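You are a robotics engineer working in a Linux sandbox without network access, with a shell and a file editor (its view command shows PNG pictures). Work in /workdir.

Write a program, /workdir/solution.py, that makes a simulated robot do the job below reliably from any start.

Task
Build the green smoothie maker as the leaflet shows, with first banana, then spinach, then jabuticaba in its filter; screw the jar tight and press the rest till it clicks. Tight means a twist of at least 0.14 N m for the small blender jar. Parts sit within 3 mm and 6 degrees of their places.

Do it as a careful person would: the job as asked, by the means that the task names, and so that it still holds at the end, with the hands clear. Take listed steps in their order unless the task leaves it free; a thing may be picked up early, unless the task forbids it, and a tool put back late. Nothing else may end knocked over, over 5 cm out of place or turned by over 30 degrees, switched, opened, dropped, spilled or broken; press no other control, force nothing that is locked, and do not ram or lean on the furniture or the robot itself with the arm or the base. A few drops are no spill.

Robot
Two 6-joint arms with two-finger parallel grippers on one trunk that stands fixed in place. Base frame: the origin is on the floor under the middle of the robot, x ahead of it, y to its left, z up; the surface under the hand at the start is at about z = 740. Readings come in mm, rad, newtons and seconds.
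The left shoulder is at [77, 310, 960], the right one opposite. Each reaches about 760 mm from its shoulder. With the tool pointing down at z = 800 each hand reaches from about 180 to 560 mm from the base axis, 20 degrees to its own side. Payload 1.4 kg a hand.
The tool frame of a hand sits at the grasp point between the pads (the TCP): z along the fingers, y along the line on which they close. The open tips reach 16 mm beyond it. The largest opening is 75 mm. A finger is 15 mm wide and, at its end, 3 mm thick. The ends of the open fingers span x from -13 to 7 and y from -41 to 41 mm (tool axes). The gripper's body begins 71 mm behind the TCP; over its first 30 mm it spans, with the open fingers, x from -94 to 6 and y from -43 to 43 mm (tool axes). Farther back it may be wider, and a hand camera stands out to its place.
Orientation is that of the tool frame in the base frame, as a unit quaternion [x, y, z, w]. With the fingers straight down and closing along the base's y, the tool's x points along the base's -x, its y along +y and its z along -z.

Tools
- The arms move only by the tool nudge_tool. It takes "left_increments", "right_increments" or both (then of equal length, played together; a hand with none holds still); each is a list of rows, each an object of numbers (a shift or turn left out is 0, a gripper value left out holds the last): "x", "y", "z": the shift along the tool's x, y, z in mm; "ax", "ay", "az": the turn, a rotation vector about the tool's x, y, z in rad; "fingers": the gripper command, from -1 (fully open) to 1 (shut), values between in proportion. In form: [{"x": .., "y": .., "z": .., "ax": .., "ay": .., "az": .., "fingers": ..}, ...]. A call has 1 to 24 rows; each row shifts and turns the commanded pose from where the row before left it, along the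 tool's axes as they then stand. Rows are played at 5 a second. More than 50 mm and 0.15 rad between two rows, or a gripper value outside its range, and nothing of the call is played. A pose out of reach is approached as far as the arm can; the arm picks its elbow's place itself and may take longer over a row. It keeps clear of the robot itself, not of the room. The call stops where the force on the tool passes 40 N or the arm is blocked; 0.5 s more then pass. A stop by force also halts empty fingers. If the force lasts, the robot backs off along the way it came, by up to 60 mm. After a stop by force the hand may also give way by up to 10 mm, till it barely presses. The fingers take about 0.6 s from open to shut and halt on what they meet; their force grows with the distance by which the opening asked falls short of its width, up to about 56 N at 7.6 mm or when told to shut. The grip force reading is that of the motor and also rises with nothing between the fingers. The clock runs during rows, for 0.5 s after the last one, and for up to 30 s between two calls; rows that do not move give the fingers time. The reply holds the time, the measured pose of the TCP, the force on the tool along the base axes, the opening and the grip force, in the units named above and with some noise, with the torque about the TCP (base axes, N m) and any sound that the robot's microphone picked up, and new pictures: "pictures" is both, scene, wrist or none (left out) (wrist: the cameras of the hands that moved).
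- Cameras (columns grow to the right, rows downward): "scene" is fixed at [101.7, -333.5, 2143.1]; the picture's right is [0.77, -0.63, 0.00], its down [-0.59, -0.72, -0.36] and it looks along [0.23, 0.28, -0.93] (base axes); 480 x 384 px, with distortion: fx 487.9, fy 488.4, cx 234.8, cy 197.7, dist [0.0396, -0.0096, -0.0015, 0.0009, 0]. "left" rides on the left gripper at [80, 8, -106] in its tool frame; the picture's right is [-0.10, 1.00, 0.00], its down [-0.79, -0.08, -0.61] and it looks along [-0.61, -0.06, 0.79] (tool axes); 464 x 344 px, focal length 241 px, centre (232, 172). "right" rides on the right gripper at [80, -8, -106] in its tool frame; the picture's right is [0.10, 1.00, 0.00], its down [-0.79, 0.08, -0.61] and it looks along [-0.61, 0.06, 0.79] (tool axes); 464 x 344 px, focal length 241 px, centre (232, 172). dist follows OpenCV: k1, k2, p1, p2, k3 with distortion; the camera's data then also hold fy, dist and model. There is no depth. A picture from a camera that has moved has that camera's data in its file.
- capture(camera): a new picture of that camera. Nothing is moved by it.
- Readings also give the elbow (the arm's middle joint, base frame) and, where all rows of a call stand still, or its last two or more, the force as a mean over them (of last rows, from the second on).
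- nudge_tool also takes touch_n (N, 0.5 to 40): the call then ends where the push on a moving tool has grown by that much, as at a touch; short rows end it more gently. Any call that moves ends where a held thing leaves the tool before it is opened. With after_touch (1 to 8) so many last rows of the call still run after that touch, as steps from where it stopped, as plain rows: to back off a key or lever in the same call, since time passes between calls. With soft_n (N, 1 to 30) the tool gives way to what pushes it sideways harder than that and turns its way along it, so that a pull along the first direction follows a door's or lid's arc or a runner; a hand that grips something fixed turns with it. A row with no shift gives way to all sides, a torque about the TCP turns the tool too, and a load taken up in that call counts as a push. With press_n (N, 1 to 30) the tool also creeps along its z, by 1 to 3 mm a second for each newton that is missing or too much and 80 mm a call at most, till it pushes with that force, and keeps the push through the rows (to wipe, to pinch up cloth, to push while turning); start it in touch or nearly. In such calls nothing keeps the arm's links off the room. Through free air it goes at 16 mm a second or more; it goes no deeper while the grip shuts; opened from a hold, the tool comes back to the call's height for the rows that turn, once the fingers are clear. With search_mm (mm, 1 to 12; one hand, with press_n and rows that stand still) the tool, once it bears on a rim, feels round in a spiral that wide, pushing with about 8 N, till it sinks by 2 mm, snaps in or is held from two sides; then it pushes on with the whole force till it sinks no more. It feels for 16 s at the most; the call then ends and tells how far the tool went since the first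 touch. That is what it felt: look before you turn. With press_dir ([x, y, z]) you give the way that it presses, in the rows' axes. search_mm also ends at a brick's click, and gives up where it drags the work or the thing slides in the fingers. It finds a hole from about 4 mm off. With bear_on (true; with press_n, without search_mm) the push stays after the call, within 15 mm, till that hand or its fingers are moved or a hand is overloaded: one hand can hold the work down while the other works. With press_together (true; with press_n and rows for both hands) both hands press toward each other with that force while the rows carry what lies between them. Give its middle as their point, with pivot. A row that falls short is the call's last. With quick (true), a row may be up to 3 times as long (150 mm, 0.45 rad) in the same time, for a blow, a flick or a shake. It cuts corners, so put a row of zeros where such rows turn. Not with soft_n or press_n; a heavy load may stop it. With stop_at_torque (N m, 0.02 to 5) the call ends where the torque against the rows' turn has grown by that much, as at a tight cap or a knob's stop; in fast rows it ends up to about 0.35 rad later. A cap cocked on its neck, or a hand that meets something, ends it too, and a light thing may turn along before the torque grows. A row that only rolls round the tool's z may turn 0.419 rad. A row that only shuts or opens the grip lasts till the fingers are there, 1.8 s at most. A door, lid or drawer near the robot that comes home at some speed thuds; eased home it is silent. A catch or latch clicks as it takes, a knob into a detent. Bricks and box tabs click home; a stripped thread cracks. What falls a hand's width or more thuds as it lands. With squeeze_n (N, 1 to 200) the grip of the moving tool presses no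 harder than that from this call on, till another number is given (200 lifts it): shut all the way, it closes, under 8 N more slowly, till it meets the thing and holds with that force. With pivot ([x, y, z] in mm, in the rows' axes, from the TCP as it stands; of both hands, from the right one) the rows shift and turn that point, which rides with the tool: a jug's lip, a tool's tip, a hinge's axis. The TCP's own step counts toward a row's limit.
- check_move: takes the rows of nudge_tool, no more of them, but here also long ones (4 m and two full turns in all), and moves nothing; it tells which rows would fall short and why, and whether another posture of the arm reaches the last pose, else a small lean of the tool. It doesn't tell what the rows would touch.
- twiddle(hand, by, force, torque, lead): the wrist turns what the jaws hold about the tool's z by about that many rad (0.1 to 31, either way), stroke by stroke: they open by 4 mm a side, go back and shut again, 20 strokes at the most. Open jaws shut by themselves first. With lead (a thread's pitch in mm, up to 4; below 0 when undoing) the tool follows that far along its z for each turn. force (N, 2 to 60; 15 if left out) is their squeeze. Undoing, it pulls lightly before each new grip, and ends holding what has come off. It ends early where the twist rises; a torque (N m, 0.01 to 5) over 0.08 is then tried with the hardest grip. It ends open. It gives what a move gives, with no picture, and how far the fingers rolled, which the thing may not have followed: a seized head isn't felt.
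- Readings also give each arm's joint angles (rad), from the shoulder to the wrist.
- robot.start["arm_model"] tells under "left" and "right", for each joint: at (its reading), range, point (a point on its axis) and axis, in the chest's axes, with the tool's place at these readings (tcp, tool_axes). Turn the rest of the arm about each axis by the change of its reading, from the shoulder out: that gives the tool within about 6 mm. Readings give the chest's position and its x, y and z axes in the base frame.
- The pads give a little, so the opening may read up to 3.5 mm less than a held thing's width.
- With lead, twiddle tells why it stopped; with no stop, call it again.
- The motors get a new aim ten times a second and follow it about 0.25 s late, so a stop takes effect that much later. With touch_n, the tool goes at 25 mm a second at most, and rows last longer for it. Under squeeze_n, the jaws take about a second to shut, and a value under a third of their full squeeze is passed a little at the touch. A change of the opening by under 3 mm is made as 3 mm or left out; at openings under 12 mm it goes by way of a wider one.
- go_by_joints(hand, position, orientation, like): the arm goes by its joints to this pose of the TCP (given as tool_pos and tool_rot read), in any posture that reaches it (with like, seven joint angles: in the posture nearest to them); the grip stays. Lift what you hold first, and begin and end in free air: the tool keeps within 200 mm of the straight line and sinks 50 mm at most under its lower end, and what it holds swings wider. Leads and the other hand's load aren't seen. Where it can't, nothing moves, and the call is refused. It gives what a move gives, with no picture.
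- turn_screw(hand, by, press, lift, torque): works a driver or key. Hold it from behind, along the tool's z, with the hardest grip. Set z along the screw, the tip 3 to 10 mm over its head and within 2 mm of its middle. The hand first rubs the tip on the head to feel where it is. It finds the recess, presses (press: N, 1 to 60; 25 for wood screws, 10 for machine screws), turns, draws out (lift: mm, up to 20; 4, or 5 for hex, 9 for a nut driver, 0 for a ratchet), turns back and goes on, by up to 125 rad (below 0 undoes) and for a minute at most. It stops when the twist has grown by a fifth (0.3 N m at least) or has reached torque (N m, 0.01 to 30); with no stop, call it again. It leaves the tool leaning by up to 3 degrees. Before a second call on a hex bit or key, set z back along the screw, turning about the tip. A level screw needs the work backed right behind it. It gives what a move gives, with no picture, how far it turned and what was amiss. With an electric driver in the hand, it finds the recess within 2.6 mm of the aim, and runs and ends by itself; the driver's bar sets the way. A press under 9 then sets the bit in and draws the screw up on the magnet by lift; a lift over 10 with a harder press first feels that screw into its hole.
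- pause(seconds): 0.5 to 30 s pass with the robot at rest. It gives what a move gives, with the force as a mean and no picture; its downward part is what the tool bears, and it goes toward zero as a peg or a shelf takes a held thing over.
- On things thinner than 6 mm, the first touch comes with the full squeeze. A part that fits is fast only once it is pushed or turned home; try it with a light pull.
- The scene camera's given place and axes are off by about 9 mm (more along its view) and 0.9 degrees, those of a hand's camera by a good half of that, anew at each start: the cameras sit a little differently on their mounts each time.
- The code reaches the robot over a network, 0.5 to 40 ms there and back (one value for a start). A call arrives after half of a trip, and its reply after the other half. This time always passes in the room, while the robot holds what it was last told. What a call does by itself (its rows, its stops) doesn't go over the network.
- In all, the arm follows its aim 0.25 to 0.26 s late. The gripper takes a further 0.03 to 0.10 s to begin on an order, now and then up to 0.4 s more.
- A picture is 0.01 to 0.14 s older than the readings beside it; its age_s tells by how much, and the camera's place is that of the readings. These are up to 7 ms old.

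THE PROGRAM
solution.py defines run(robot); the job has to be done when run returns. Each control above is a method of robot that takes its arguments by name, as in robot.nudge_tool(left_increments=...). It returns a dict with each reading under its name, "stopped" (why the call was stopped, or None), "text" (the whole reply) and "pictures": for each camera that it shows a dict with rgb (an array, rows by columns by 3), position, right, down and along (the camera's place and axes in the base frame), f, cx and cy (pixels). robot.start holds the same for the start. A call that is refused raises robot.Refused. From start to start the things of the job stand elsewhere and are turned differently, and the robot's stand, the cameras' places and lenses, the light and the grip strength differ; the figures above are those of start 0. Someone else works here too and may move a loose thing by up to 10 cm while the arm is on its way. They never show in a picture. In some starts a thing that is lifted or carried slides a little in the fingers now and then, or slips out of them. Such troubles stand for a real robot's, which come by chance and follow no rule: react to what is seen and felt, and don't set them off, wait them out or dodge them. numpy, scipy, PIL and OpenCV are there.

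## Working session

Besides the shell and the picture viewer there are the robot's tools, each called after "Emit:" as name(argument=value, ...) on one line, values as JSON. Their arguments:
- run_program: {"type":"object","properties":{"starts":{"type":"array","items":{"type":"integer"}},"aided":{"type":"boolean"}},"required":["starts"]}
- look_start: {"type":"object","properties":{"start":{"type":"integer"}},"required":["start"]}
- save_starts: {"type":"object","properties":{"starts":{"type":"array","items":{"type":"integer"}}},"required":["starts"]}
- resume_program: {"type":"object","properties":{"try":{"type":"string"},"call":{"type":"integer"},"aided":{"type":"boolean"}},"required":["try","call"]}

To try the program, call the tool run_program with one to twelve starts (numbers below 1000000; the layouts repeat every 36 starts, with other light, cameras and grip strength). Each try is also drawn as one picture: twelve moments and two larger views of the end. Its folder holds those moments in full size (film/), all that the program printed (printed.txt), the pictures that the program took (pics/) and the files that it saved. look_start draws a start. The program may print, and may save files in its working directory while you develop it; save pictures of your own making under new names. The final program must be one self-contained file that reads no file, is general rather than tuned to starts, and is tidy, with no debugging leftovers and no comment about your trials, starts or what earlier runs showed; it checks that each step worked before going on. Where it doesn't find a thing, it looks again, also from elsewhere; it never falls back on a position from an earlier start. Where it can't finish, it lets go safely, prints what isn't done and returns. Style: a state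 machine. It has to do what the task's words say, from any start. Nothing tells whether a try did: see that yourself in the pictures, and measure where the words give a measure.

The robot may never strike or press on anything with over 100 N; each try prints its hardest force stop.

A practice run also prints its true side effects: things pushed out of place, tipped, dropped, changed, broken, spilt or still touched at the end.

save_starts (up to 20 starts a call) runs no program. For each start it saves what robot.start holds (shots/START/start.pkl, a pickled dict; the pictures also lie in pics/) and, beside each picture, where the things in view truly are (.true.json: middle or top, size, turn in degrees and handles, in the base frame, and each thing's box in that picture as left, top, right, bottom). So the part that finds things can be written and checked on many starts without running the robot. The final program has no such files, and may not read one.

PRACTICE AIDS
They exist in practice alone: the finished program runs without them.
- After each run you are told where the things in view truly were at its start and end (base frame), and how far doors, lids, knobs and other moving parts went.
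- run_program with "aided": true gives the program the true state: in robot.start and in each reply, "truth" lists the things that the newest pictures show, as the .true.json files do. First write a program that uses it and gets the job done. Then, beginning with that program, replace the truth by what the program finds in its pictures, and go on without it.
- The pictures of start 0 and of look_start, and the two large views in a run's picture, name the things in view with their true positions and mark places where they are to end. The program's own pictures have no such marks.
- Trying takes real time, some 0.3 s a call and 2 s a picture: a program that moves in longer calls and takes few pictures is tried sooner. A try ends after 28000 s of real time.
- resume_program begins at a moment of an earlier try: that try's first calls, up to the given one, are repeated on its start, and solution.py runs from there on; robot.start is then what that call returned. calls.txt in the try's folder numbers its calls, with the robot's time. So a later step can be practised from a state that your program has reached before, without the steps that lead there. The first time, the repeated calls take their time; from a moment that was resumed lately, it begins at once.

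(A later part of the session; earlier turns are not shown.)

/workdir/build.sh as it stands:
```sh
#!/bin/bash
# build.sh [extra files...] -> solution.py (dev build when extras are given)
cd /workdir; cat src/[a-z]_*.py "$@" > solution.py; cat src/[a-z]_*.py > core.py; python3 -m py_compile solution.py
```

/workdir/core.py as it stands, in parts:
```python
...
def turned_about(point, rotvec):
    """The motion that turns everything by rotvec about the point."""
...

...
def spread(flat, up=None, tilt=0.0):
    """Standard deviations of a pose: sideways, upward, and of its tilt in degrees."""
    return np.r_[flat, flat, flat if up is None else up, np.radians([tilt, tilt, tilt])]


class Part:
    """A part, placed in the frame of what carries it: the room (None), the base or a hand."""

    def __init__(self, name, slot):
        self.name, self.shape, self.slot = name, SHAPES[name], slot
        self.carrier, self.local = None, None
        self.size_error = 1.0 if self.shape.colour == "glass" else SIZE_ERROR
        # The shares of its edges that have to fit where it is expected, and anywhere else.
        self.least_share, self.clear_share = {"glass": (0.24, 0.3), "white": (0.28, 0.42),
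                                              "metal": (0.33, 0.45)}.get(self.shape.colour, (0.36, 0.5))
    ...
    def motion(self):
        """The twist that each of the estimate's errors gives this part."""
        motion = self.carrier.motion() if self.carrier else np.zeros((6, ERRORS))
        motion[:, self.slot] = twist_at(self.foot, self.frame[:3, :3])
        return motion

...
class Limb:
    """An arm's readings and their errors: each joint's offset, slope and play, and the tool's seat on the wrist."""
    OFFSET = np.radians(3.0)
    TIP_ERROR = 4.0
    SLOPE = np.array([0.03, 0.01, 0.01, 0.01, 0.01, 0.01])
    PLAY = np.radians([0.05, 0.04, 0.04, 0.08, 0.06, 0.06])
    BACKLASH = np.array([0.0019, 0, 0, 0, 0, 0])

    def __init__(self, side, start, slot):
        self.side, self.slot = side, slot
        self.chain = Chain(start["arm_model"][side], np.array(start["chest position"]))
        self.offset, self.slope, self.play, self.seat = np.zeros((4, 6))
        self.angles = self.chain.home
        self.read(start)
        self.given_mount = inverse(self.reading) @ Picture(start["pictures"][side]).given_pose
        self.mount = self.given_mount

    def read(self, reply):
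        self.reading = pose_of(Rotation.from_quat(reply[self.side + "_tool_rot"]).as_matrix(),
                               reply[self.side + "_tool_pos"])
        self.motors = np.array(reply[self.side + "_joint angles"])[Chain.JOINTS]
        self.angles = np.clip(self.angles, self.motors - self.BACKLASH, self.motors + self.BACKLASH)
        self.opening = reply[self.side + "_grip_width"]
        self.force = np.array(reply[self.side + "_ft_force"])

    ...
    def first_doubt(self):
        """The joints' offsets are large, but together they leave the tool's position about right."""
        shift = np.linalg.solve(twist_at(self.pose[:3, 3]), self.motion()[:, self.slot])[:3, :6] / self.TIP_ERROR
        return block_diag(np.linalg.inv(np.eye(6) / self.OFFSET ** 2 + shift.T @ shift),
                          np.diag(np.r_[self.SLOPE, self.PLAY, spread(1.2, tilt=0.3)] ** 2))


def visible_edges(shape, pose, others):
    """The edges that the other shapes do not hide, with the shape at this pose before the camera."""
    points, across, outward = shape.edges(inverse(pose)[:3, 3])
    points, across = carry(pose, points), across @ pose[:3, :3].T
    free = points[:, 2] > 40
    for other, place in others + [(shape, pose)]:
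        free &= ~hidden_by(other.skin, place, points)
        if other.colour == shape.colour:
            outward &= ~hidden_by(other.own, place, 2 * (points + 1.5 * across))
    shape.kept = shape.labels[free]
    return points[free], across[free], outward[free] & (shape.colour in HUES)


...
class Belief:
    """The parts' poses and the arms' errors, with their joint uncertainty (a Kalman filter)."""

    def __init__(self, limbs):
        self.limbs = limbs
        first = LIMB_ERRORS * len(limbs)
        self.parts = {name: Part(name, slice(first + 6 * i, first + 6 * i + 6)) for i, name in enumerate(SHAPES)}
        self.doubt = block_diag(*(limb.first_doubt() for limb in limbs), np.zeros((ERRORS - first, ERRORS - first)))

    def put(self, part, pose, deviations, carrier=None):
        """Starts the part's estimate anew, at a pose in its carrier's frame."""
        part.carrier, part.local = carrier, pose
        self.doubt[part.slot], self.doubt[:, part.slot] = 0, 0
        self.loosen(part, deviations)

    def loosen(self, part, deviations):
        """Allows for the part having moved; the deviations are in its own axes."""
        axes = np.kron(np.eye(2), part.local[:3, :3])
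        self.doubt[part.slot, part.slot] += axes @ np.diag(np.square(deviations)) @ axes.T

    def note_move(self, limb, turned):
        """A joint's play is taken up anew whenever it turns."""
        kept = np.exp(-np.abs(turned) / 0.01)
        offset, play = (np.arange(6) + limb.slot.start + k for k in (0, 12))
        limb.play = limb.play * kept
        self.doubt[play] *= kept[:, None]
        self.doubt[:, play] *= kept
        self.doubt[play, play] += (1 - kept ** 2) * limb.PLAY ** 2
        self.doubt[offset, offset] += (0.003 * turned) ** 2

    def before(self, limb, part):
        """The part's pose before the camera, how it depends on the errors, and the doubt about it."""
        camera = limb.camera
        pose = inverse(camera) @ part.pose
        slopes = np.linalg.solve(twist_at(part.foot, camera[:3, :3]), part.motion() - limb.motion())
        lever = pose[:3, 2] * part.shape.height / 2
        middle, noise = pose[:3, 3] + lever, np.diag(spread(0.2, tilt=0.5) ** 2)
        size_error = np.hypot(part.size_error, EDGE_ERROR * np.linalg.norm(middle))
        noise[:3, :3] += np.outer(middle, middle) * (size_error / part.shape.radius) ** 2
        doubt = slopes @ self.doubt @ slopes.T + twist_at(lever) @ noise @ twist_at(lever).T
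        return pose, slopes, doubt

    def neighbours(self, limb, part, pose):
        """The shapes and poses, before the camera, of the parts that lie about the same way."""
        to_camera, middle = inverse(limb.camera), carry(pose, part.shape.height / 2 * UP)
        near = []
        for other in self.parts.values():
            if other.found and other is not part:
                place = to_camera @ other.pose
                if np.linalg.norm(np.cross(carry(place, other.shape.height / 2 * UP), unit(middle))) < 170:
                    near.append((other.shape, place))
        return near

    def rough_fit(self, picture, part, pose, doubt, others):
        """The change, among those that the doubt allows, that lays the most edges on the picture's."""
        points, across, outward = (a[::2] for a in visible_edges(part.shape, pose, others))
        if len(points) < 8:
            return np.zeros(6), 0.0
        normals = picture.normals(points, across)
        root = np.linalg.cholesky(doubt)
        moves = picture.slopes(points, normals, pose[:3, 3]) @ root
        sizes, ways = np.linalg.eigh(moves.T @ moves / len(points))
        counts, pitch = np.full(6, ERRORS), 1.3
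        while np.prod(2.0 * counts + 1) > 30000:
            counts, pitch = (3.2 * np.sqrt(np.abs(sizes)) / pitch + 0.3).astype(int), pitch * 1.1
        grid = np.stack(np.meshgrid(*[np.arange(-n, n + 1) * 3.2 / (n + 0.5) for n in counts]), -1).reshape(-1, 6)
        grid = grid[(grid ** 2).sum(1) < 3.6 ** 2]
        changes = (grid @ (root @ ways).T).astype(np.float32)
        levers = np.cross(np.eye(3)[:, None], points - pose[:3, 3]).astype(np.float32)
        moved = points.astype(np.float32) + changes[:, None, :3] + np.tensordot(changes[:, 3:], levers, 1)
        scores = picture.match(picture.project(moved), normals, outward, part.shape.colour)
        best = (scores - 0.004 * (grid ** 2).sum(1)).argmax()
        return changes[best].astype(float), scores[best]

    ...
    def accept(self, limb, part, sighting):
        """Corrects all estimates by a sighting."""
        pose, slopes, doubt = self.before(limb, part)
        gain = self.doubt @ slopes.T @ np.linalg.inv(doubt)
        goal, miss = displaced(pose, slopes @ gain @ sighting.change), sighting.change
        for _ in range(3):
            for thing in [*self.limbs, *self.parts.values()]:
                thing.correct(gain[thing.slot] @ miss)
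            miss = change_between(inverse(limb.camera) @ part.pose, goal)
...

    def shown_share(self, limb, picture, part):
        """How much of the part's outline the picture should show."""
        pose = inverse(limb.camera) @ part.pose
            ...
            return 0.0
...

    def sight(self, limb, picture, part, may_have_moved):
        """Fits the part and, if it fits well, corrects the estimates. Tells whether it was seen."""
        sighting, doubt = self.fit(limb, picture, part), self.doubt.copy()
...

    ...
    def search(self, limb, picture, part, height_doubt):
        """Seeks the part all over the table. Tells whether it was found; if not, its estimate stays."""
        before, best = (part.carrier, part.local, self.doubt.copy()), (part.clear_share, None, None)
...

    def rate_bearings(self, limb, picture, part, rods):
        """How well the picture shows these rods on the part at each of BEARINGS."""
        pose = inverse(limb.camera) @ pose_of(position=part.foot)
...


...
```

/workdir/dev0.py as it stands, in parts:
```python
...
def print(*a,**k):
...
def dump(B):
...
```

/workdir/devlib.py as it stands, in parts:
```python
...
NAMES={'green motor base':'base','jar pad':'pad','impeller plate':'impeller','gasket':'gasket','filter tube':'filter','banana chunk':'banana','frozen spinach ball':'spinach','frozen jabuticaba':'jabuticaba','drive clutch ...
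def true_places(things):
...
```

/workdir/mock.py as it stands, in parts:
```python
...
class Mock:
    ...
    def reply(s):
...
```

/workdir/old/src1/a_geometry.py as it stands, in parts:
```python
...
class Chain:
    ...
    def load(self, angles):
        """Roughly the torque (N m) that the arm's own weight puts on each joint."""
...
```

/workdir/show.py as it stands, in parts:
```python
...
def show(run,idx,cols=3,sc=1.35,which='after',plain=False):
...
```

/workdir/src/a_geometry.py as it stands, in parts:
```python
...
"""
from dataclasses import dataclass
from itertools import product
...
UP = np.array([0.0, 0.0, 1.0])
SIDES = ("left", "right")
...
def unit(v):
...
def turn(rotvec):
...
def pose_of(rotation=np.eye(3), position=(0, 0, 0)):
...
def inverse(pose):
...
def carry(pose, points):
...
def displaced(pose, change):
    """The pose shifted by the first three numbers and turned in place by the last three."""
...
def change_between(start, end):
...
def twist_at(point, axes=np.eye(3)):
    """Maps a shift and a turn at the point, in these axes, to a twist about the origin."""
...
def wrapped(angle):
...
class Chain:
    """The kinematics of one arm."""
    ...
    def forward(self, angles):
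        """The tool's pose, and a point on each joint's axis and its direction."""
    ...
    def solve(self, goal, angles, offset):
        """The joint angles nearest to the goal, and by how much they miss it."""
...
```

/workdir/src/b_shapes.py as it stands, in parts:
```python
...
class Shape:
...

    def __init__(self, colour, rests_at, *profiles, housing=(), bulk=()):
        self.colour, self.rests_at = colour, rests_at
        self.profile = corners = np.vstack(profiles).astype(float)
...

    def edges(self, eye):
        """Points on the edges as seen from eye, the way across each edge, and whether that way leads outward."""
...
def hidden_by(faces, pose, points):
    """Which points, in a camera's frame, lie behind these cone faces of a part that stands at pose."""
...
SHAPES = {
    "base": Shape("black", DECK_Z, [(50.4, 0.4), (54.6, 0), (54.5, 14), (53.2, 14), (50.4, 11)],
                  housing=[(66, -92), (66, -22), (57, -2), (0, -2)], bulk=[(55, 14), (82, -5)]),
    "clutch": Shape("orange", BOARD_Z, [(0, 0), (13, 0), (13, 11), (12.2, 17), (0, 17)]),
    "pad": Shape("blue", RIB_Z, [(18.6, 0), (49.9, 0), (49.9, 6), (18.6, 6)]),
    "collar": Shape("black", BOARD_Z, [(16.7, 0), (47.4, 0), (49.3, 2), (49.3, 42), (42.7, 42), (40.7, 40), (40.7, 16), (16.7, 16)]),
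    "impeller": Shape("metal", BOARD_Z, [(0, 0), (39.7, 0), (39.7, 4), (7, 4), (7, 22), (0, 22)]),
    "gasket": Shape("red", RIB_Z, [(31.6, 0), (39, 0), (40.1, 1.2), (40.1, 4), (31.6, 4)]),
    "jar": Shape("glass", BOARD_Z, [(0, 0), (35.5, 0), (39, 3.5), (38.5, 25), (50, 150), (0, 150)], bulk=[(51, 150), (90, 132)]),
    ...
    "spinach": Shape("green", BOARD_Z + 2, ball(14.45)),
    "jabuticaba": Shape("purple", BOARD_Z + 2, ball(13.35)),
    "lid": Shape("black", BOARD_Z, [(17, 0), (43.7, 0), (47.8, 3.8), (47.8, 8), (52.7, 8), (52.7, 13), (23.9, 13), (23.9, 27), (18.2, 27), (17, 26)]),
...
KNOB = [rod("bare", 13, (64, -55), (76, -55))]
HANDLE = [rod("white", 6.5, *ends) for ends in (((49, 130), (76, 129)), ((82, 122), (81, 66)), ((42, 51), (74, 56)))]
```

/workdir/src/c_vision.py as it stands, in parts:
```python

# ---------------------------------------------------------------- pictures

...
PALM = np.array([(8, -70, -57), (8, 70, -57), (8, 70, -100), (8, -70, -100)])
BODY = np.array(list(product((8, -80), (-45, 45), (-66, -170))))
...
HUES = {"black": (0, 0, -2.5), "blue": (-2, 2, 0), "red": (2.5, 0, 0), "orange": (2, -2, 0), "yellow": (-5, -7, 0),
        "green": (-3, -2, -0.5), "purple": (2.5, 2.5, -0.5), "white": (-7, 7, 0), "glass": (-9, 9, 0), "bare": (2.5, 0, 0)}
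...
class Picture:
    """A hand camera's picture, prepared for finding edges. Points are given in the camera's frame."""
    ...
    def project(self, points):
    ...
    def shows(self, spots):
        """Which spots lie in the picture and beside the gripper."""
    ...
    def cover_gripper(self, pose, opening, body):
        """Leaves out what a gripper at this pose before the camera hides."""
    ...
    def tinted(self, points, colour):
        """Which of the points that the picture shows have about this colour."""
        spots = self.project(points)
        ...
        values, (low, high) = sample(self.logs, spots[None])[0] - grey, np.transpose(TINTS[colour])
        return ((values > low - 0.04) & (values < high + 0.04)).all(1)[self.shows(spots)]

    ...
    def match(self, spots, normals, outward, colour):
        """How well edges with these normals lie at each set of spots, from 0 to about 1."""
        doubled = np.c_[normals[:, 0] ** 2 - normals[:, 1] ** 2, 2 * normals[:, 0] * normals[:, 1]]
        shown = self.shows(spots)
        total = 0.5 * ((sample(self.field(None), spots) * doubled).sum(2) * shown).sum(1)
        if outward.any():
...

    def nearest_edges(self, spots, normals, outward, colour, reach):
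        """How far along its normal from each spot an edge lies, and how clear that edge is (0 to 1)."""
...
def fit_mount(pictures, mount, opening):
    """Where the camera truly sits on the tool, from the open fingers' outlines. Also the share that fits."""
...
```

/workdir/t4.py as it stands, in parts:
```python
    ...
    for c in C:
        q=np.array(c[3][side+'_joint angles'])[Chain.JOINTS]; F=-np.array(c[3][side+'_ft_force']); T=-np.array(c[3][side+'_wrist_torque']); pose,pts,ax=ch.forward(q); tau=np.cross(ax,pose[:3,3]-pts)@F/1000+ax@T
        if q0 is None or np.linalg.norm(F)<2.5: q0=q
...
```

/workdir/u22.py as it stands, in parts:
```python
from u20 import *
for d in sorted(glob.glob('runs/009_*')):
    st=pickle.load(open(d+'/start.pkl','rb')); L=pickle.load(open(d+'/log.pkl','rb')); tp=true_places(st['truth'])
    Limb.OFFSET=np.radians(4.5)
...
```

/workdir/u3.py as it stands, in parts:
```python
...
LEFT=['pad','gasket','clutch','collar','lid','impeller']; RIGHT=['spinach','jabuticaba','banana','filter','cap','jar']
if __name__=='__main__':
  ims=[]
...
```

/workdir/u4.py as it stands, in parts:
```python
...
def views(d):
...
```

```bash
cd /workdir && cat > src/d_belief.py <<'E'


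# ---------------------------------------------------------------- where things are

LIMB_ERRORS = 24
ERRORS = LIMB_ERRORS * len(SIDES) + 6 * len(SHAPES)
SIZE_ERROR = 0.15
EDGE_ERROR = 0.0015     # rad
BEARINGS = np.radians(np.arange(-180, 180, 2))


def spread(flat, up=None, tilt=0.0):
    """Standard deviations of a pose: sideways, upward, and of its tilt in degrees."""
    return np.r_[flat, flat, flat if up is None else up, np.radians([tilt, tilt, tilt])]


class Part:
    """A part, placed in the frame of what carries it: the room (None), the base or a hand."""

    def __init__(self, name, slot):
        self.name, self.shape, self.slot = name, SHAPES[name], slot
        self.carrier, self.local = None, None
        # The shares of its edges that have to fit where it is expected, and anywhere else.
        self.least_share, self.clear_share = {"glass": (0.24, 0.32), "white": (0.28, 0.45),
                                              "metal": (0.33, 0.5)}.get(self.shape.colour, (0.36, 0.52))

    @property
    def found(self):
        return self.local is not None

    @property
    def frame(self):
        return self.carrier.pose if self.carrier else np.eye(4)

    @property
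    def pose(self):
        return self.frame @ self.local

    @property
    def foot(self):
        return self.pose[:3, 3]

    @property
    def size_error(self):
        """The outline of glass is vague, and rubber gives in a grip."""
        if self.shape.rubber and isinstance(self.carrier, Limb):
            return 2.0
        return 1.0 if self.shape.colour == "glass" else SIZE_ERROR

    def motion(self):
        """The twist that each of the estimate's errors gives this part."""
        motion = self.carrier.motion() if self.carrier else np.zeros((6, ERRORS))
        motion[:, self.slot] = twist_at(self.foot, self.frame[:3, :3])
        return motion

    def correct(self, change):
        if self.found:
            self.local = displaced(self.local, change)


class Limb:
    """An arm's readings and their errors: each joint's offset, slope and play, and the tool's seat on the wrist."""
    OFFSET = np.radians(3.5)
    TIP_ERROR = 4.0
    SLOPE = np.array([0.025, 0.02, 0.01, 0.015, 0.01, 0.01])
    PLAY = np.radians([0.05, 0.04, 0.04, 0.08, 0.06, 0.06])
    BACKLASH = np.array([0.0019, 0, 0, 0, 0, 0])

    def __init__(self, side, start, slot):
        self.side, self.slot = side, slot
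        self.chain = Chain(start["arm_model"][side], np.array(start["chest position"]))
        self.errors = np.zeros((4, 6))
        self.angles = self.chain.home
        self.read(start)
        self.mount = inverse(self.reading) @ Picture(start["pictures"][side]).given_pose

    def read(self, reply):
        self.reading = pose_of(Rotation.from_quat(reply[self.side + "_tool_rot"]).as_matrix(),
                               reply[self.side + "_tool_pos"])
        self.motors = np.array(reply[self.side + "_joint angles"])[Chain.JOINTS]
        self.angles = np.clip(self.angles, self.motors - self.BACKLASH, self.motors + self.BACKLASH)
        self.opening = reply[self.side + "_grip_width"]
        self.force = np.array(reply[self.side + "_ft_force"])
        self.torque = np.array(reply[self.side + "_wrist_torque"])

    def error(self, angles):
        offset, slope, play, _ = self.errors
        return offset + play + slope * (angles - self.chain.home)

    @property
    def pose(self):
        truly, read = (self.chain.forward(a)[0] for a in (self.angles + self.error(self.angles), self.motors))
        return truly @ inverse(read) @ self.reading @ displaced(np.eye(4), self.errors[3])

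    @property
    def camera(self):
        return self.pose @ self.mount

    def motion(self):
        pose, points, axes = self.chain.forward(self.angles + self.error(self.angles))
        joints = np.c_[np.cross(points, axes), axes].T
        motion = np.zeros((6, ERRORS))
        motion[:, self.slot] = np.c_[joints, joints * (self.angles - self.chain.home), joints,
                                     twist_at(pose[:3, 3], pose[:3, :3])]
        return motion

    def correct(self, change):
        self.errors += change.reshape(4, 6)

    def first_doubt(self):
        """The joints' offsets are large, but together they leave the tool's position about right."""
        shift = np.linalg.solve(twist_at(self.pose[:3, 3]), self.motion()[:, self.slot])[:3, :6] / self.TIP_ERROR
        return block_diag(np.linalg.inv(np.eye(6) / self.OFFSET ** 2 + shift.T @ shift),
                          np.diag(np.r_[self.SLOPE, self.PLAY, spread(1.2, tilt=0.3)] ** 2))

    def view(self, picture):
        """This arm as it stood for the picture. It shares all later corrections of the errors."""
        view = copy(self)
        view.picture = picture
        return view


def visible_edges(shape, pose, others=()):
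    """The edges that the other shapes do not hide, with the shape at this pose before the camera."""
    points, across, outward = shape.edges(inverse(pose)[:3, 3])
    points, across = carry(pose, points), across @ pose[:3, :3].T
    free = points[:, 2] > 40
    for other, place in [*others, (shape, pose)]:
        free &= ~hidden_by(other.skin, place, points)
        if other.colour == shape.colour:
            outward &= ~hidden_by(other.own, place, 2 * (points + 1.5 * across))
    shape.kept = shape.labels[free]
    return points[free], across[free], outward[free] & (shape.colour in HUES)


@dataclass
class Sighting:
    """A part fitted to a picture: the change to its pose before the camera, and the share of its edges that fit."""
    change: np.ndarray
    information: np.ndarray
    share: float = 0.0


class Belief:
    """The parts' poses and the arms' errors, with their joint uncertainty (a Kalman filter)."""

    def __init__(self, limbs):
        self.limbs = limbs
        first = LIMB_ERRORS * len(limbs)
        self.parts = {name: Part(name, slice(first + 6 * i, first + 6 * i + 6)) for i, name in enumerate(SHAPES)}
        self.doubt = block_diag(*(limb.first_doubt() for limb in limbs), np.zeros((ERRORS - first, ERRORS - first)))

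    def put(self, part, pose, deviations, carrier=None):
        """Starts the part's estimate anew, at a pose in its carrier's frame."""
        part.carrier, part.local = carrier, pose
        self.doubt[part.slot], self.doubt[:, part.slot] = 0, 0
        self.loosen(part, deviations)

    def loosen(self, part, deviations):
        """Allows for the part having moved; the deviations are in its own axes."""
        axes = np.kron(np.eye(2), part.local[:3, :3])
        self.doubt[part.slot, part.slot] += axes @ np.diag(np.square(deviations)) @ axes.T

    def note_move(self, limb, turned):
        """A joint's play is taken up anew whenever it turns."""
        kept = np.exp(-np.abs(turned) / 0.01)
        offset, play = (np.arange(6) + limb.slot.start + k for k in (0, 12))
        limb.errors[2] *= kept
        self.doubt[play] *= kept[:, None]
        self.doubt[:, play] *= kept
        self.doubt[play, play] += (1 - kept ** 2) * limb.PLAY ** 2
        self.doubt[offset, offset] += (0.003 * turned) ** 2

    def before(self, view, part):
        """The part's pose before the camera, how it depends on the errors, and the doubt about it."""
        camera = view.camera
        pose = inverse(camera) @ part.pose
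        slopes = np.linalg.solve(twist_at(part.foot, camera[:3, :3]), part.motion() - view.motion())
        lever = pose[:3, 2] * part.shape.height / 2
        middle, noise = pose[:3, 3] + lever, np.diag(spread(0.2, tilt=0.5) ** 2)
        size_error = np.hypot(part.size_error, EDGE_ERROR * np.linalg.norm(middle))
        noise[:3, :3] += np.outer(middle, middle) * (size_error / part.shape.radius) ** 2
        doubt = slopes @ self.doubt @ slopes.T + twist_at(lever) @ noise @ twist_at(lever).T
        return pose, slopes, doubt

    def neighbours(self, view, part):
        """The shapes and poses, before the camera, of the parts that lie about the same way."""
        to_camera = inverse(view.camera)
        way = unit(carry(to_camera @ part.pose, part.shape.height / 2 * UP))
        others = [(other.shape, to_camera @ other.pose) for other in self.parts.values() if other.found and other is not part]
        return [(shape, pose) for shape, pose in others
                if np.linalg.norm(np.cross(carry(pose, shape.height / 2 * UP), way)) < 170]

    def shown_share(self, view, part):
        """How much of the part's outline the picture should show."""
        pose = inverse(view.camera) @ part.pose
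        if pose[2, 3] < 0 or np.linalg.norm(pose[:3, 3]) > 600:
            return 0.0
        points = visible_edges(part.shape, pose, self.neighbours(view, part))[0]
        return view.picture.shows(view.picture.project(points)).sum() / max(len(visible_edges(part.shape, pose)[0]), 1)

    def rough_fit(self, picture, shape, pose, doubt, others):
        """The change, among those that the doubt allows, that lays the most edges on the picture's."""
        points, across, outward = (a[::2] for a in visible_edges(shape, pose, others))
        if len(points) < 8:
            return np.zeros(6), 0.0
        normals = picture.normals(points, across)
        root = np.linalg.cholesky(doubt)
        moves = picture.slopes(points, normals, pose[:3, 3]) @ root
        sizes, ways = np.linalg.eigh(moves.T @ moves / len(points))
        counts, pitch = np.full(6, ERRORS), 1.3
        while np.prod(2.0 * counts + 1) > 20000:
            counts, pitch = (3.2 * np.sqrt(np.abs(sizes)) / pitch + 0.3).astype(int), pitch * 1.1
        grid = np.stack(np.meshgrid(*[np.arange(-n, n + 1) * 3.2 / (n + 0.5) for n in counts]), -1).reshape(-1, 6)
        grid = grid[(grid ** 2).sum(1) < 3.6 ** 2]
        changes = (grid @ (root @ ways).T).astype(np.float32)
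        levers = np.cross(np.eye(3)[:, None], points - pose[:3, 3]).astype(np.float32)
        moved = points.astype(np.float32) + changes[:, None, :3] + np.tensordot(changes[:, 3:], levers, 1)
        scores = picture.match(picture.project(moved), normals, outward, shape.colour)
        best = (scores - 0.004 * (grid ** 2).sum(1)).argmax()
        return changes[best].astype(float), scores[best]

    def fit(self, view, part, beside=1000.0):
        """Fits the part to the picture, near where it is believed to be and at most about so far beside that."""
        pose, _, doubt = self.before(view, part)
        picture, others, prior, ray = view.picture, self.neighbours(view, part), np.linalg.inv(doubt), unit(pose[:3, 3])
        narrowed = np.linalg.inv(prior + np.pad(np.eye(3) - np.outer(ray, ray), (0, 3)) * (3 / beside) ** 2)
        change, score = self.rough_fit(picture, part.shape, pose, narrowed, others)
        share, information = 0.0, np.zeros((6, 6))
        for reach in (4, 3, 3, 2, 2, 1.5) if score > 0.1 else ():
            place = displaced(pose, change)
            points, across, outward = visible_edges(part.shape, place, others)
            seen = picture.shows(picture.project(points))
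            if seen.sum() < 20:
                return Sighting(change, information)
            points, across, outward = points[seen], across[seen], outward[seen]
            normals = picture.normals(points, across)
            offsets, clear = picture.nearest_edges(picture.project(points), normals, outward, part.shape.colour, reach)
            worth = np.where(outward, 1, 0.4)
            weights = worth * clear / (1 + (offsets / (0.25 * reach + 0.3)) ** 2) ** 2
            slopes = picture.slopes(points, normals, place[:3, 3])
            information = 2 * slopes.T * weights @ slopes
            change = change + np.linalg.solve(information + prior, 2 * slopes.T * weights @ offsets - prior @ change)
            share = weights.sum() / worth.sum()
        return Sighting(change, information, share)

    def accept(self, view, part, sighting):
        """Corrects all estimates by a sighting."""
        pose, slopes, doubt = self.before(view, part)
        gain = self.doubt @ slopes.T @ np.linalg.inv(doubt)
        goal, miss = displaced(pose, slopes @ gain @ sighting.change), sighting.change
        for _ in range(3):
            for thing in [*self.limbs, *self.parts.values()]:
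                thing.correct(gain[thing.slot] @ miss)
            miss = change_between(inverse(view.camera) @ part.pose, goal)
        self.doubt -= gain @ (doubt - np.linalg.inv(np.linalg.inv(doubt) + sighting.information)) @ gain.T
        self.doubt = (self.doubt + self.doubt.T) / 2

    def sight(self, view, part, may_have_moved=True):
        """Fits the part and, if it fits well, corrects the estimates. Tells whether it was seen."""
        sighting, doubt = self.fit(view, part), self.doubt.copy()
        if may_have_moved:
            self.loosen(part, spread(3, tilt=3 if part.carrier else 0.3))
            farther = self.fit(view, part)
            if farther.share > max(sighting.share + 0.1, part.clear_share):
                sighting = farther
            else:
                self.doubt = doubt
        if sighting.share > part.least_share:
            self.accept(view, part, sighting)
        return sighting.share > part.least_share

    def likely_places(self, view, shape):
        """The few places on the table at which the picture looks most like the shape."""
        picture, to_camera, finds = view.picture, inverse(view.camera), []
        shifts = np.array([(x, y, 0) for x, y in product(np.arange(-24, 25, 2), repeat=2)])
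        for x, y in product(range(200, 760, 50), range(-550, 560, 50)):
            pose = to_camera @ pose_of(position=(x, y, shape.rests_at))
            if np.linalg.norm(pose[:3, 3]) < 560 and picture.shows(picture.project(carry(pose, shape.height / 2 * UP))):
                points, across, outward = (a[::2] for a in visible_edges(shape, pose))
                if len(points) > 8:
                    spots = picture.project(points + (shifts @ pose[:3, :3].T)[:, None])
                    scores = picture.match(spots, picture.normals(points, across), outward, shape.colour)
                    finds.append((scores.max(), shifts[scores.argmax()] + (x, y, shape.rests_at)))
        return [place for score, place in sorted(finds, key=lambda find: -find[0])[:4] if score > 0.15]

    def evidence(self, view, part):
        """How much the picture speaks for the part lying about where it was put; below 0 it speaks against."""
        if self.shown_share(view, part) < 0.45:
            return 0.0
        sighting = self.fit(view, part, beside=15)
        pose = displaced(inverse(view.camera) @ part.pose, sighting.change)
        points, across, _ = visible_edges(part.shape, pose, self.neighbours(view, part))
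        tinted = view.picture.tinted(points - 2.5 * across, part.shape.colour) if sighting.share else 0
        return sighting.share * min(1, tinted / 0.4) - part.least_share

    def search(self, views, part, height_doubt):
        """Seeks the part all over the table. Tells whether it was found; if not, its estimate stays."""
        before, finds = (part.carrier, part.local, self.doubt.copy()), []
        others = [other for other in self.parts.values() if other.found and not other.carrier and other is not part]
        for place in [place for view in views for place in self.likely_places(view, part.shape)]:
            if (all(np.linalg.norm((other.foot - place)[:2]) > 0.7 * (other.shape.radius + part.shape.radius) for other in others)
                    and all(np.linalg.norm(tried - place) > 8 for _, tried in finds)):
                self.put(part, pose_of(position=place), spread(100, height_doubt, 0.3))
                finds.append(([self.evidence(view, part) for view in views], place))
        votes, place = max(finds, key=lambda find: sum(find[0]), default=([], None))
        self.rating = sum(votes)
        if sum(votes) < part.clear_share - part.least_share:
            part.carrier, part.local, self.doubt = before
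            return False
        self.put(part, pose_of(position=place), spread(100, height_doubt, 0.3))
        for vote, view in sorted(zip(votes, views), key=lambda pair: -pair[0]):
            if vote > 0:
                self.accept(view, part, self.fit(view, part, beside=15))
        return True

    def rate_bearings(self, view, part, rods):
        """How well the picture shows these rods on the part at each of BEARINGS."""
        picture, pose = view.picture, inverse(view.camera) @ pose_of(position=part.foot)
        others, scores = self.neighbours(view, part) + [(part.shape, pose)], np.zeros(len(BEARINGS))
        for (i, angle), (shape, place) in product(enumerate(BEARINGS), rods):
            points, across, outward = visible_edges(shape, pose @ pose_of(turn(angle * UP)) @ place, others)
            if len(points) > 8:
                spots = picture.project(points) + np.array(list(product((-1, 0, 1), repeat=2)))[:, None]
                scores[i] += picture.match(spots, picture.normals(points, across), outward, shape.colour).max()
        return scores / len(rods)
E
python3 - <<'E'
s=open('/workdir/src/a_geometry.py').read().replace('from dataclasses','from copy import copy\nfrom dataclasses'); open('/workdir/src/a_geometry.py','w').write(s)
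s=open('/workdir/src/b_shapes.py').read()
s=s.replace('housing=(), bulk=()):\n        self.colour, self.rests_at = colour, rests_at','housing=(), bulk=(), rubber=False):\n        self.colour, self.rests_at, self.rubber = colour, rests_at, rubber')
s=s.replace('(49.9, 6), (18.6, 6)])','(49.9, 6), (18.6, 6)], rubber=True)').replace('(40.1, 4), (31.6, 4)])','(40.1, 4), (31.6, 4)], rubber=True)')
open('/workdir/src/b_shapes.py','w').write(s)
s=open('/workdir/src/c_vision.py').read()
s=s.replace('"""Which of the points that the picture shows have about this colour."""','"""The share of the points that have about this colour, among those that the picture shows."""')
s=s.replace('return ((values > low - 0.04) & (values < high + 0.04)).all(1)[self.shows(spots)]','''shown = self.shows(spots)
        return ((values > low - 0.04) & (values < high + 0.04)).all(1)[shown].sum() / max(shown.sum(), 1)''')
open('/workdir/src/c_vision.py','w').write(s)
E
./build.sh; cat > u21.py <<'E'
from devlib import *
import sys,time
VIVID=['pad','gasket','clutch','spinach','jabuticaba','banana','base','collar','lid']; PLAIN=['filter','jar','cap','impeller']
def reply_of(l):
    s=l['side']; return {s+'_tool_rot':Rotation.from_matrix(l['R']).as_quat(),s+'_tool_pos':l['p'],s+'_joint angles':l['q'],s+'_grip_width':l.get('w',75.),s+'_ft_force':l['f'],s+'_wrist_torque':[0,0,0]}
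for d in sorted(glob.glob('runs/009_*'))[int(sys.argv[1]):int(sys.argv[2])]:
    st=pickle.load(open(d+'/start.pkl','rb')); L=pickle.load(open(d+'/log.pkl','rb')); tp=true_places(st['truth']); T={NAMES.get(t['name']):t for t in st['truth']}; tp['base'][2]=832
    limbs={s:Limb(s,st,slice(24*i,24*i+24)) for i,s in enumerate(SIDES)}; B=Belief(list(limbs.values())); V=[]
    for s,lb in limbs.items(): lb.mount,q=fit_mount([Picture(st['pictures'][s])],lb.mount,75)
    for l in L:
        lb=limbs[l['side']]; a=lb.angles; lb.read(reply_of(l)); B.note_move(lb,lb.angles-a)
        if not l['tag']: continue
        pic=Picture(l['pic'])
        for m in B.limbs: pic.cover_gripper(inverse(lb.camera)@m.pose,75,PALM if m is lb else BODY)
        t0=time.time(); out=[]; v=lb.view(pic); V.append(v)
        for n in VIVID:
            p=B.parts[n]
            if p.found and B.shown_share(v,p)>.45 and not B.sight(v,p): out.append(n[:4]+'-')
        for n in VIVID:
            p=B.parts[n]
            if not p.found and B.search([v],p,.7): out.append('%s %.2f'%(n[:4],B.rating)+('(WRONG)' if n in tp and np.linalg.norm((p.foot-tp[n])[:2])>40 else ''))
        if out: print(d[-1:],lb.side[0],l['tag'],'%.0fs'%(time.time()-t0),' '.join(out))
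    t0=time.time(); print('   ',[(n,B.search(V,B.parts[n],.7),round(float(B.rating),2)) for n in VIVID+PLAIN if not B.parts[n].found],'%.0fs'%(time.time()-t0))
    for n,rods,off in (('base',KNOB,-90),('jar',HANDLE,0)):
        S=[B.rate_bearings(v,B.parts[n],rods) for v in V if B.parts[n].found and B.shown_share(v,B.parts[n])>.45]
        print('   ',n,' '.join('%.2f%+d'%(sc.max(),np.degrees(wrapped(BEARINGS[sc.argmax()]-np.radians(T[n]['yaw']+off)))) for sc in S+[sum(S)] if S))
    print('   ',' '.join('%s %s'%(n[:4],(p.foot-tp[n]).round(0).astype(int) if p.found else 'MISSING') for n,p in B.parts.items() if n in tp).replace('  ',' '))
    for v in V: v.picture.fields={}
    pickle.dump((B,V,T),open('v/survey%s.pkl'%d[-1],'wb'))
E
(python3 u21.py 0 3 > /tmp/a.txt 2>&1 &  python3 u21.py 3 6 > /tmp/b.txt 2>&1; wait); cat /tmp/a.txt /tmp/b.txt
```

```text
1 r s0 4s spin 0.55 jabu 0.54 bana 0.35 base 0.42
1 l s0 3s pad 0.42 gask 0.34 clut 0.35 lid 0.32
1 l s1 1s coll 0.46
    [('filter', True, 0.6), ('jar', True, 0.56), ('cap', True, 0.59), ('impeller', True, 1.21)] 21s
    base 0.30-4 0.20+4 0.09-7 0.29-4 0.04+6 0.73-4
    jar 0.41+11 0.15-131 0.37+6 0.38+22 1.02+9
    base [-14 11  0] clut [-19  7  1] pad [-23 10  1] coll [-22 11 -1] impe [-23  7  0] gask [-19 10  0] jar [-10 11  1] filt [-5 11 0] bana [-9 9 0] spin [-8 8 0] jabu [-6 9 0] lid [-18 11 -1] cap [-6 14 0]
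3 r s0 4s spin 0.53 jabu 0.60 bana 0.25 base 0.39
3 l s0 3s pad 0.39 gask 0.36 clut 0.42 coll 0.51 lid 0.24
    [('filter', True, 0.61), ('jar', True, 0.55), ('cap', True, 0.64), ('impeller', True, 1.14)] 18s
    base 0.52-3 0.17+2 0.22+4 0.24+2 0.22+0 0.13-3 0.24-3 0.08+2 1.33-3
    jar 0.39+9 0.29+0 0.31+4 0.38+21 1.07+4
    base [ -7 -13  0] clut [-2 -6 0] pad [ 4 -9 0] coll [ 3 -12  0] impe [ 1 -6 0] gask [ 0 -9 0] jar [-16 -14  0] filt [-18 -11  0] bana [-15 -7  0] spin [-16 -7  0] jabu [-19 -8  0] lid [ 0 -12  0] cap [-20 -13 -1]
5 r s0 4s spin 0.55 jabu 0.55 bana 0.21 base 0.32
5 l s0 3s pad 0.42 gask 0.35 clut 0.44 coll 0.50 lid 0.30
    [('filter', True, 0.45), ('jar', True, 0.66), ('cap', True, 0.63), ('impeller', True, 1.18)] 18s
    base 0.10+6 0.66+3 0.60+3 0.48+3 0.33+1 0.15+169 0.20+19 0.01+57 2.29+3
    jar 0.38+11 0.25+5 0.32+8 0.41+27 1.07+9
    base [ 6 10 -1] clut [0 8 1] pad [-5 11 1] coll [-5 13 0] impe [-5 8 0] gask [ 0 11 0] jar [11 10 0] filt [15 9 0] bana [9 6 1] spin [11 6 0] jabu [13 6 0] lid [-1 13 -1] cap [14 11 0]
6 r s0 4s spin 0.53 jabu 0.56 bana 0.19
6 l s0 3s pad 0.48 gask 0.34 clut 0.36 base 0.53 coll 0.53 lid 0.46
    [('filter', True, 0.85), ('jar', True, 0.7), ('cap', True, 0.66), ('impeller', True, 1.16)] 21s
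    base 0.19+4 0.22+16 0.19+4 0.18+2 0.27-9 0.15-1 0.04-11 0.77+4
    jar 0.47+9 0.26+2 0.33+4 0.33+18 1.10+4
    base [-2 5 -1] clut [-6 4 1] pad [-8 6 0] coll [-8 7 -1] impe [-9 5 0] gask [-7 6 0] jar [1 5 0] filt [4 5 0] bana [0 3 0] spin [1 4 0] jabu [1 3 0] lid [-6 6 -1] cap [2 6 0]
7 r s0 4s spin 0.56 jabu 0.57 bana 0.18
7 l s0 4s pad 0.41 gask 0.36 clut 0.29 coll 0.48
7 l s1 1s base 0.41 lid 0.25
    [('filter', True, 0.55), ('jar', True, 0.55), ('cap', True, 0.58), ('impeller', True, 0.93)] 20s
    base 0.17-11 0.58+3 0.41+0 0.40-1 0.06+11 0.22-9 0.01+52 1.49+3
    jar 0.30+11 0.21+2 0.32+6 0.38+20 0.97+6
    base [-18 -1  0] clut [-19 -1  0] pad [-20 -1  0] coll [-20 -1  0] impe [-21 -1  0] gask [-19 -1  0] jar [-18 -4  0] filt [-17 -4  0] bana [-19 -3  1] spin [-18 -2  0] jabu [-18 -2  0] lid [-18 -1 -1] cap [-17 -4 -1]
9 r s0 4s spin 0.53 jabu 0.54 bana 0.28
9 l s0 4s pad 0.38 gask 0.34 clut 0.29 base 0.46 coll 0.52
9 l s3 1s lid 0.35
    [('filter', True, 0.77), ('jar', True, 0.72), ('cap', True, 0.6), ('impeller', True, 0.35)] 20s
    base 0.14+9 0.17+5 0.17+6 0.06-136 0.17-2 0.09-2 0.17+1 0.64-2
    jar 0.41+7 0.24+3 0.32+4 0.38+18 1.17+4
    base [ 3 -16  0] clut [ 8 -10  0] pad [ 13 -13  0] coll [ 13 -16  0] impe [ 14 -10  0] gask [ 10 -13  0] jar [ -4 -16  1] filt [ -6 -14  0] bana [ -4 -10  0] spin [ -7 -10  0] jabu [ -9 -10  0] lid [ 10 -16  0] cap [ -7 -16  0]
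```

```bash
cd /workdir && cat > u23.py <<'E'
from devlib import *
import sys
def report(B,V,T,tag):
    tp=true_places([t for t in T.values()]); tp['base'][2]=832; out=[]
    for s,n in (('left','pad'),('right','spinach')):
        v=[v for v in V if v.side==s][0]; c=change_between(v.reading,v.pose); J=np.linalg.solve(twist_at(v.pose[:3,3]),v.motion()); sd=np.sqrt(np.diag(J@B.doubt@J.T)); p=B.parts[n]
        out.append('%s tcp %s+-%s %s+-%s err %s+-%s'%(s[0],c[:3].round(0),sd[:3].round(0),np.degrees(c[3:]).round(1),np.degrees(sd[3:]).round(1),(p.foot-tp[n])[:2].round(0),np.sqrt(np.diag(B.doubt[p.slot,p.slot]))[:2].round(0)))
    print(tag,' | '.join(out).replace('  ',' ').replace('[ ','[').replace('. ',' ').replace('.]',']'))
if __name__=='__main__':
  for k in '135679':
    B,V,T=pickle.load(open('v/survey%s.pkl'%k,'rb')); report(B,V,T,k)
    for it in range(1):
        d0=block_diag(*([v for v in V if v.side==s][0].first_doubt() for s in SIDES)); B.doubt[:]=0; B.doubt[:48,:48]=d0
        for p in B.parts.values(): B.put(p,pose_of(position=p.foot*(1,1,0)+UP*p.shape.rests_at),spread(100,.7,.3))
        for v in V:
            for p in B.parts.values():
                if p.shape.colour not in('glass','white','metal') and B.shown_share(v,p)>.45:
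                    s=B.fit(v,p,beside=12)
                    if s.share>p.least_share: B.accept(v,p,s)
        report(B,V,T,' ')
E
python3 u23.py
```

```text
1 l tcp [-18  8  2]+-[2 2 1] [-0.8 4.9 -4.2]+-[0.1 0.2 0.2] err [-23 10]+-[2 2] | r tcp [-3 10 2]+-[2 2 1] [3.7 0.2 0.9]+-[0.1 0.2 0.2] err [-8 8]+-[2 2]
  l tcp [-20  6  2]+-[1 2 1] [-0.9 4.5 -4.3]+-[0.1 0.2 0.3] err [-24  8]+-[2 2] | r tcp [-6 10 1]+-[2 2 2] [3.5 0 0.7]+-[0.2 0.2 0.3] err [-9 8]+-[2 2]
3 l tcp [2 -3 3]+-[1 2 1] [3.4 -1.7 -4.1]+-[0.1 0.2 0.2] err [4 -9]+-[1 2] | r tcp [-14 -6  2]+-[2 2 1] [0.6 4 -1.7]+-[0.1 0.2 0.2] err [-16 -7]+-[2 2]
  l tcp [4 -5 3]+-[1 1 1] [3.5 -1.7 -4.5]+-[0.1 0.1 0.2] err [4 -11]+-[1 2] | r tcp [-16 -8  2]+-[2 2 1] [0.6 4 -2.3]+-[0.2 0.2 0.2] err [-18 -9]+-[2 2]
5 l tcp [-2 8 3]+-[1 1 1] [-0.4 0 -0.3]+-[0.1 0.2 0.2] err [-5 11]+-[1 2] | r tcp [14 8 3]+-[2 1 1] [0.3 -4.5 -1.4]+-[0.1 0.2 0.2] err [11 6]+-[1 1]
  l tcp [-4 9 3]+-[1 1 1] [-0.3 -0.1 -0.2]+-[0.1 0.1 0.2] err [-7 12]+-[1 2] | r tcp [11 10 3]+-[2 1 1] [0.1 -4.5 -1.3]+-[0.2 0.2 0.2] err [8 8]+-[1 2]
6 l tcp [-6 4 3]+-[1 1 1] [0.1 1.4 -1.7]+-[0.1 0.2 0.2] err [-8 6]+-[2 2] | r tcp [3 4 2]+-[2 2 1] [0.6 -1.9 0.1]+-[0.1 0.2 0.3] err [1 4]+-[2 2]
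  l tcp [-9 5 3]+-[1 1 1] [0.2 1.3 -1.5]+-[0.1 0.1 0.2] err [-12  8]+-[1 2] | r tcp [4 7 1]+-[2 2 2] [0.4 -2  0.5]+-[0.3 0.3 0.2] err [3 6]+-[3 2]
7 l tcp [-18 -4  3]+-[1 1 1] [-2.3 4.2 2.8]+-[0.1 0.2 0.2] err [-20 -1]+-[2 2] | r tcp [-17 -0  3]+-[2 2 1] [1.2 3.8 0.6]+-[0.2 0.2 0.2] err [-18 -2]+-[2 2]
  l tcp [-21 -5  4]+-[1 1 1] [-2.4 4.1 3.2]+-[0.1 0.2 0.2] err [-25 -2]+-[1 2] | r tcp [-20  0  5]+-[2 2 2] [0.9 3.7 0.5]+-[0.2 0.3 0.2] err [-21 -3]+-[2 2]
9 l tcp [12 -12  3]+-[2 2 1] [-2.7 -4.7 0.2]+-[0.1 0.2 0.3] err [13 -13]+-[2 2] | r tcp [-4 -9 3]+-[2 2 1] [-2.7 0.3 1.7]+-[0.1 0.2 0.3] err [-7 -10]+-[2 2]
  l tcp [15 -16  2]+-[1 2 1] [-2.8 -4.5 -0.3]+-[0.1 0.2 0.3] err [16 -18]+-[2 2] | r tcp [-7 -11  1]+-[3 2 2] [-2.7 0.6 1.3]+-[0.3 0.3 0.4] err [-10 -12]+-[3 2]
```

```bash
cd /workdir && cat > u24.py <<'E'
# batch fit of arm error models to the survey sightings, true places known
from devlib import *
from scipy.optimize import least_squares
import sys
def measures(k):
    B,V,T=pickle.load(open('v/survey%s.pkl'%k,'rb')); tp=true_places(list(T.values())); M=[]
    for v in V:
        for n,p in B.parts.items():
            if n in tp and p.shape.colour not in('glass','white','metal') and B.shown_share(v,p)>.6:
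                s=B.fit(v,p)
                if s.share>.5:
                    pose=inverse(v.camera)@p.pose; m=displaced(pose,s.change); mid=m[:3,3]; N=np.diag(spread(.3,tilt=.7)**2); N[:3,:3]+=np.outer(mid,mid)*(np.hypot(.15,.0015*np.linalg.norm(mid))/p.shape.radius)**2
                    I=s.information+np.eye(6)*1e-9; W=np.linalg.inv(np.linalg.inv(I)+N); w,U=np.linalg.eigh((W+W.T)/2)
                    M.append((v,n,m,(U*np.sqrt(np.abs(w))).T))
    return M,{n:p*(1,1,0)+UP*SHAPES[n].rests_at for n,p in tp.items()}
SD=dict(off=np.radians([4]*6),slope=np.array([.03]*6),seat=np.r_[[1.5]*3,np.radians([.3]*3)],seatrot=np.radians([4]*3),seatpos=np.array([15.]*3),shift=np.array([15.]*3),baserot=np.radians([3]*3),tiprot=np.radians([4]*3))
def fit(M,tp,terms):
    names=sorted({m[1] for m in M}); sd=np.concatenate([SD[t] for t in terms]); cuts=np.cumsum([len(SD[t]) for t in terms])[:-1]; views={id(m[0]):m[0] for m in M}
    def res(x):
        e=dict(zip(terms,np.split(x[:len(sd)]*sd,cuts))); pos=dict(zip(names,x[len(sd):].reshape(-1,3)*.4)); cams={}
        for i,v in views.items():
            T=v.chain.forward(v.angles+e.get('off',0)+e.get('slope',0)*(v.angles-v.chain.home))[0]@inverse(v.chain.forward(v.motors)[0])@v.reading
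            T=T@displaced(np.eye(4),e['seat']+np.r_[e.get('seatpos',np.zeros(3)),e.get('seatrot',np.zeros(3))])
            T=displaced(turned_about(v.chain.points[0],e.get('baserot',np.zeros(3)))@T,np.r_[e.get('shift',np.zeros(3)),e.get('tiprot',np.zeros(3))]); cams[i]=inverse(T@v.mount)
        r=[x]
        for v,n,m,R in M:
            q=cams[id(v)]@pose_of(position=tp[n]+pos[n]); r.append(R@np.r_[q[:3,3]-m[:3,3],np.cross(m[:3,2],q[:3,2])])
        return np.concatenate(r)
    o=least_squares(res,np.zeros(len(sd)+3*len(names)),loss='soft_l1',f_scale=2.,max_nfev=15); return 2*o.cost,dict(zip(terms,np.split(o.x[:len(sd)]*sd,cuts)))
if __name__=='__main__':
  for k in sys.argv[1]:
    M,tp=measures(k)
    for s in SIDES:
        Ms=[m for m in M if m[0].side==s]; out=[]
        for terms in (['off'],['off','slope'],['off','shift'],['off','seatrot'],['off','tiprot'],['off','seatpos']):
            c,e=fit(Ms,tp,terms+['seat']); out.append('%s %.0f'%('+'.join(terms),c))
            if 'shift' in terms: keep=e
        print(k,s[0],len(Ms),' '.join(out),'| off',np.degrees(keep['off']).round(1),'shift',keep['shift'].round(0))
E
(python3 u24.py 135 > /tmp/a.txt 2>&1 &  python3 u24.py 679 > /tmp/b.txt 2>&1; wait); cat /tmp/a.txt /tmp/b.txt
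```

```text
1 l 15 off 500 off+slope 122 off+shift 27 off+seatrot 426 off+tiprot 644 off+seatpos 426 | off [ 0.4  0.7  0.8  3.7 -0.8 -4.8] shift [23.  4.  2.]
1 r 9 off 124 off+slope 19 off+shift 39 off+seatrot 91 off+tiprot 78 off+seatpos 79 | off [-0.8  1.1  0.7 -1.5 -4.2 -0.5] shift [  0. -11.   5.]
3 l 18 off 71 off+slope 26 off+shift 39 off+seatrot 55 off+tiprot 55 off+seatpos 68 | off [ 1.5 -0.1  0.6 -1.5  3.1 -1. ] shift [-4.  2.  4.]
3 r 11 off 99 off+slope 47 off+shift 57 off+seatrot 78 off+tiprot 44 off+seatpos 57 | off [ 0.1  1.   0.7  2.9 -1.1  0.1] shift [21. -7.  2.]
5 l 21 off 120 off+slope 51 off+shift 59 off+seatrot 75 off+tiprot 65 off+seatpos 107 | off [-0.1  1.1  0.9  0.2 -0.7 -1.9] shift [ 7.  4. 10.]
5 r 10 off 219 off+slope 128 off+shift 45 off+seatrot 66 off+tiprot 82 off+seatpos 64 | off [-0.5  2.4 -2.8 -3.4 -0.7  1.9] shift [-21.  -1.   1.]
6 l 19 off 151 off+slope 61 off+shift 39 off+seatrot 103 off+tiprot 86 off+seatpos 127 | off [-0.   0.8 -0.3  1.4  0.1 -2.3] shift [8. 0. 2.]
6 r 7 off 23 off+slope 9 off+shift 14 off+seatrot 19 off+tiprot 12 off+seatpos 18 | off [ 0.2  1.2 -0.4 -1.6 -0.4  0.9] shift [-3. -3.  7.]
7 l 16 off 487 off+slope 175 off+shift 49 off+seatrot 493 off+tiprot 403 off+seatpos 424 | off [-0.5  1.   0.9  2.9 -2.9  2.1] shift [21. 10.  5.]
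7 r 6 off 30 off+slope 13 off+shift 6 off+seatrot 17 off+tiprot 17 off+seatpos 10 | off [-0.7  0.9  0.6  2.6 -1.6 -1.5] shift [16. -1.  4.]
9 l 18 off 692 off+slope 95 off+shift 63 off+seatrot 381 off+tiprot 679 off+seatpos 422 | off [-0.4  0.8 -0.7 -4.3 -3.1  1.3] shift [-18.  10.   3.]
9 r 8 off 30 off+slope 14 off+shift 21 off+seatrot 26 off+tiprot 13 off+seatpos 21 | off [ 0.8  1.5 -0.4  0.2  2.  -2.5] shift [4. 1. 7.]
```

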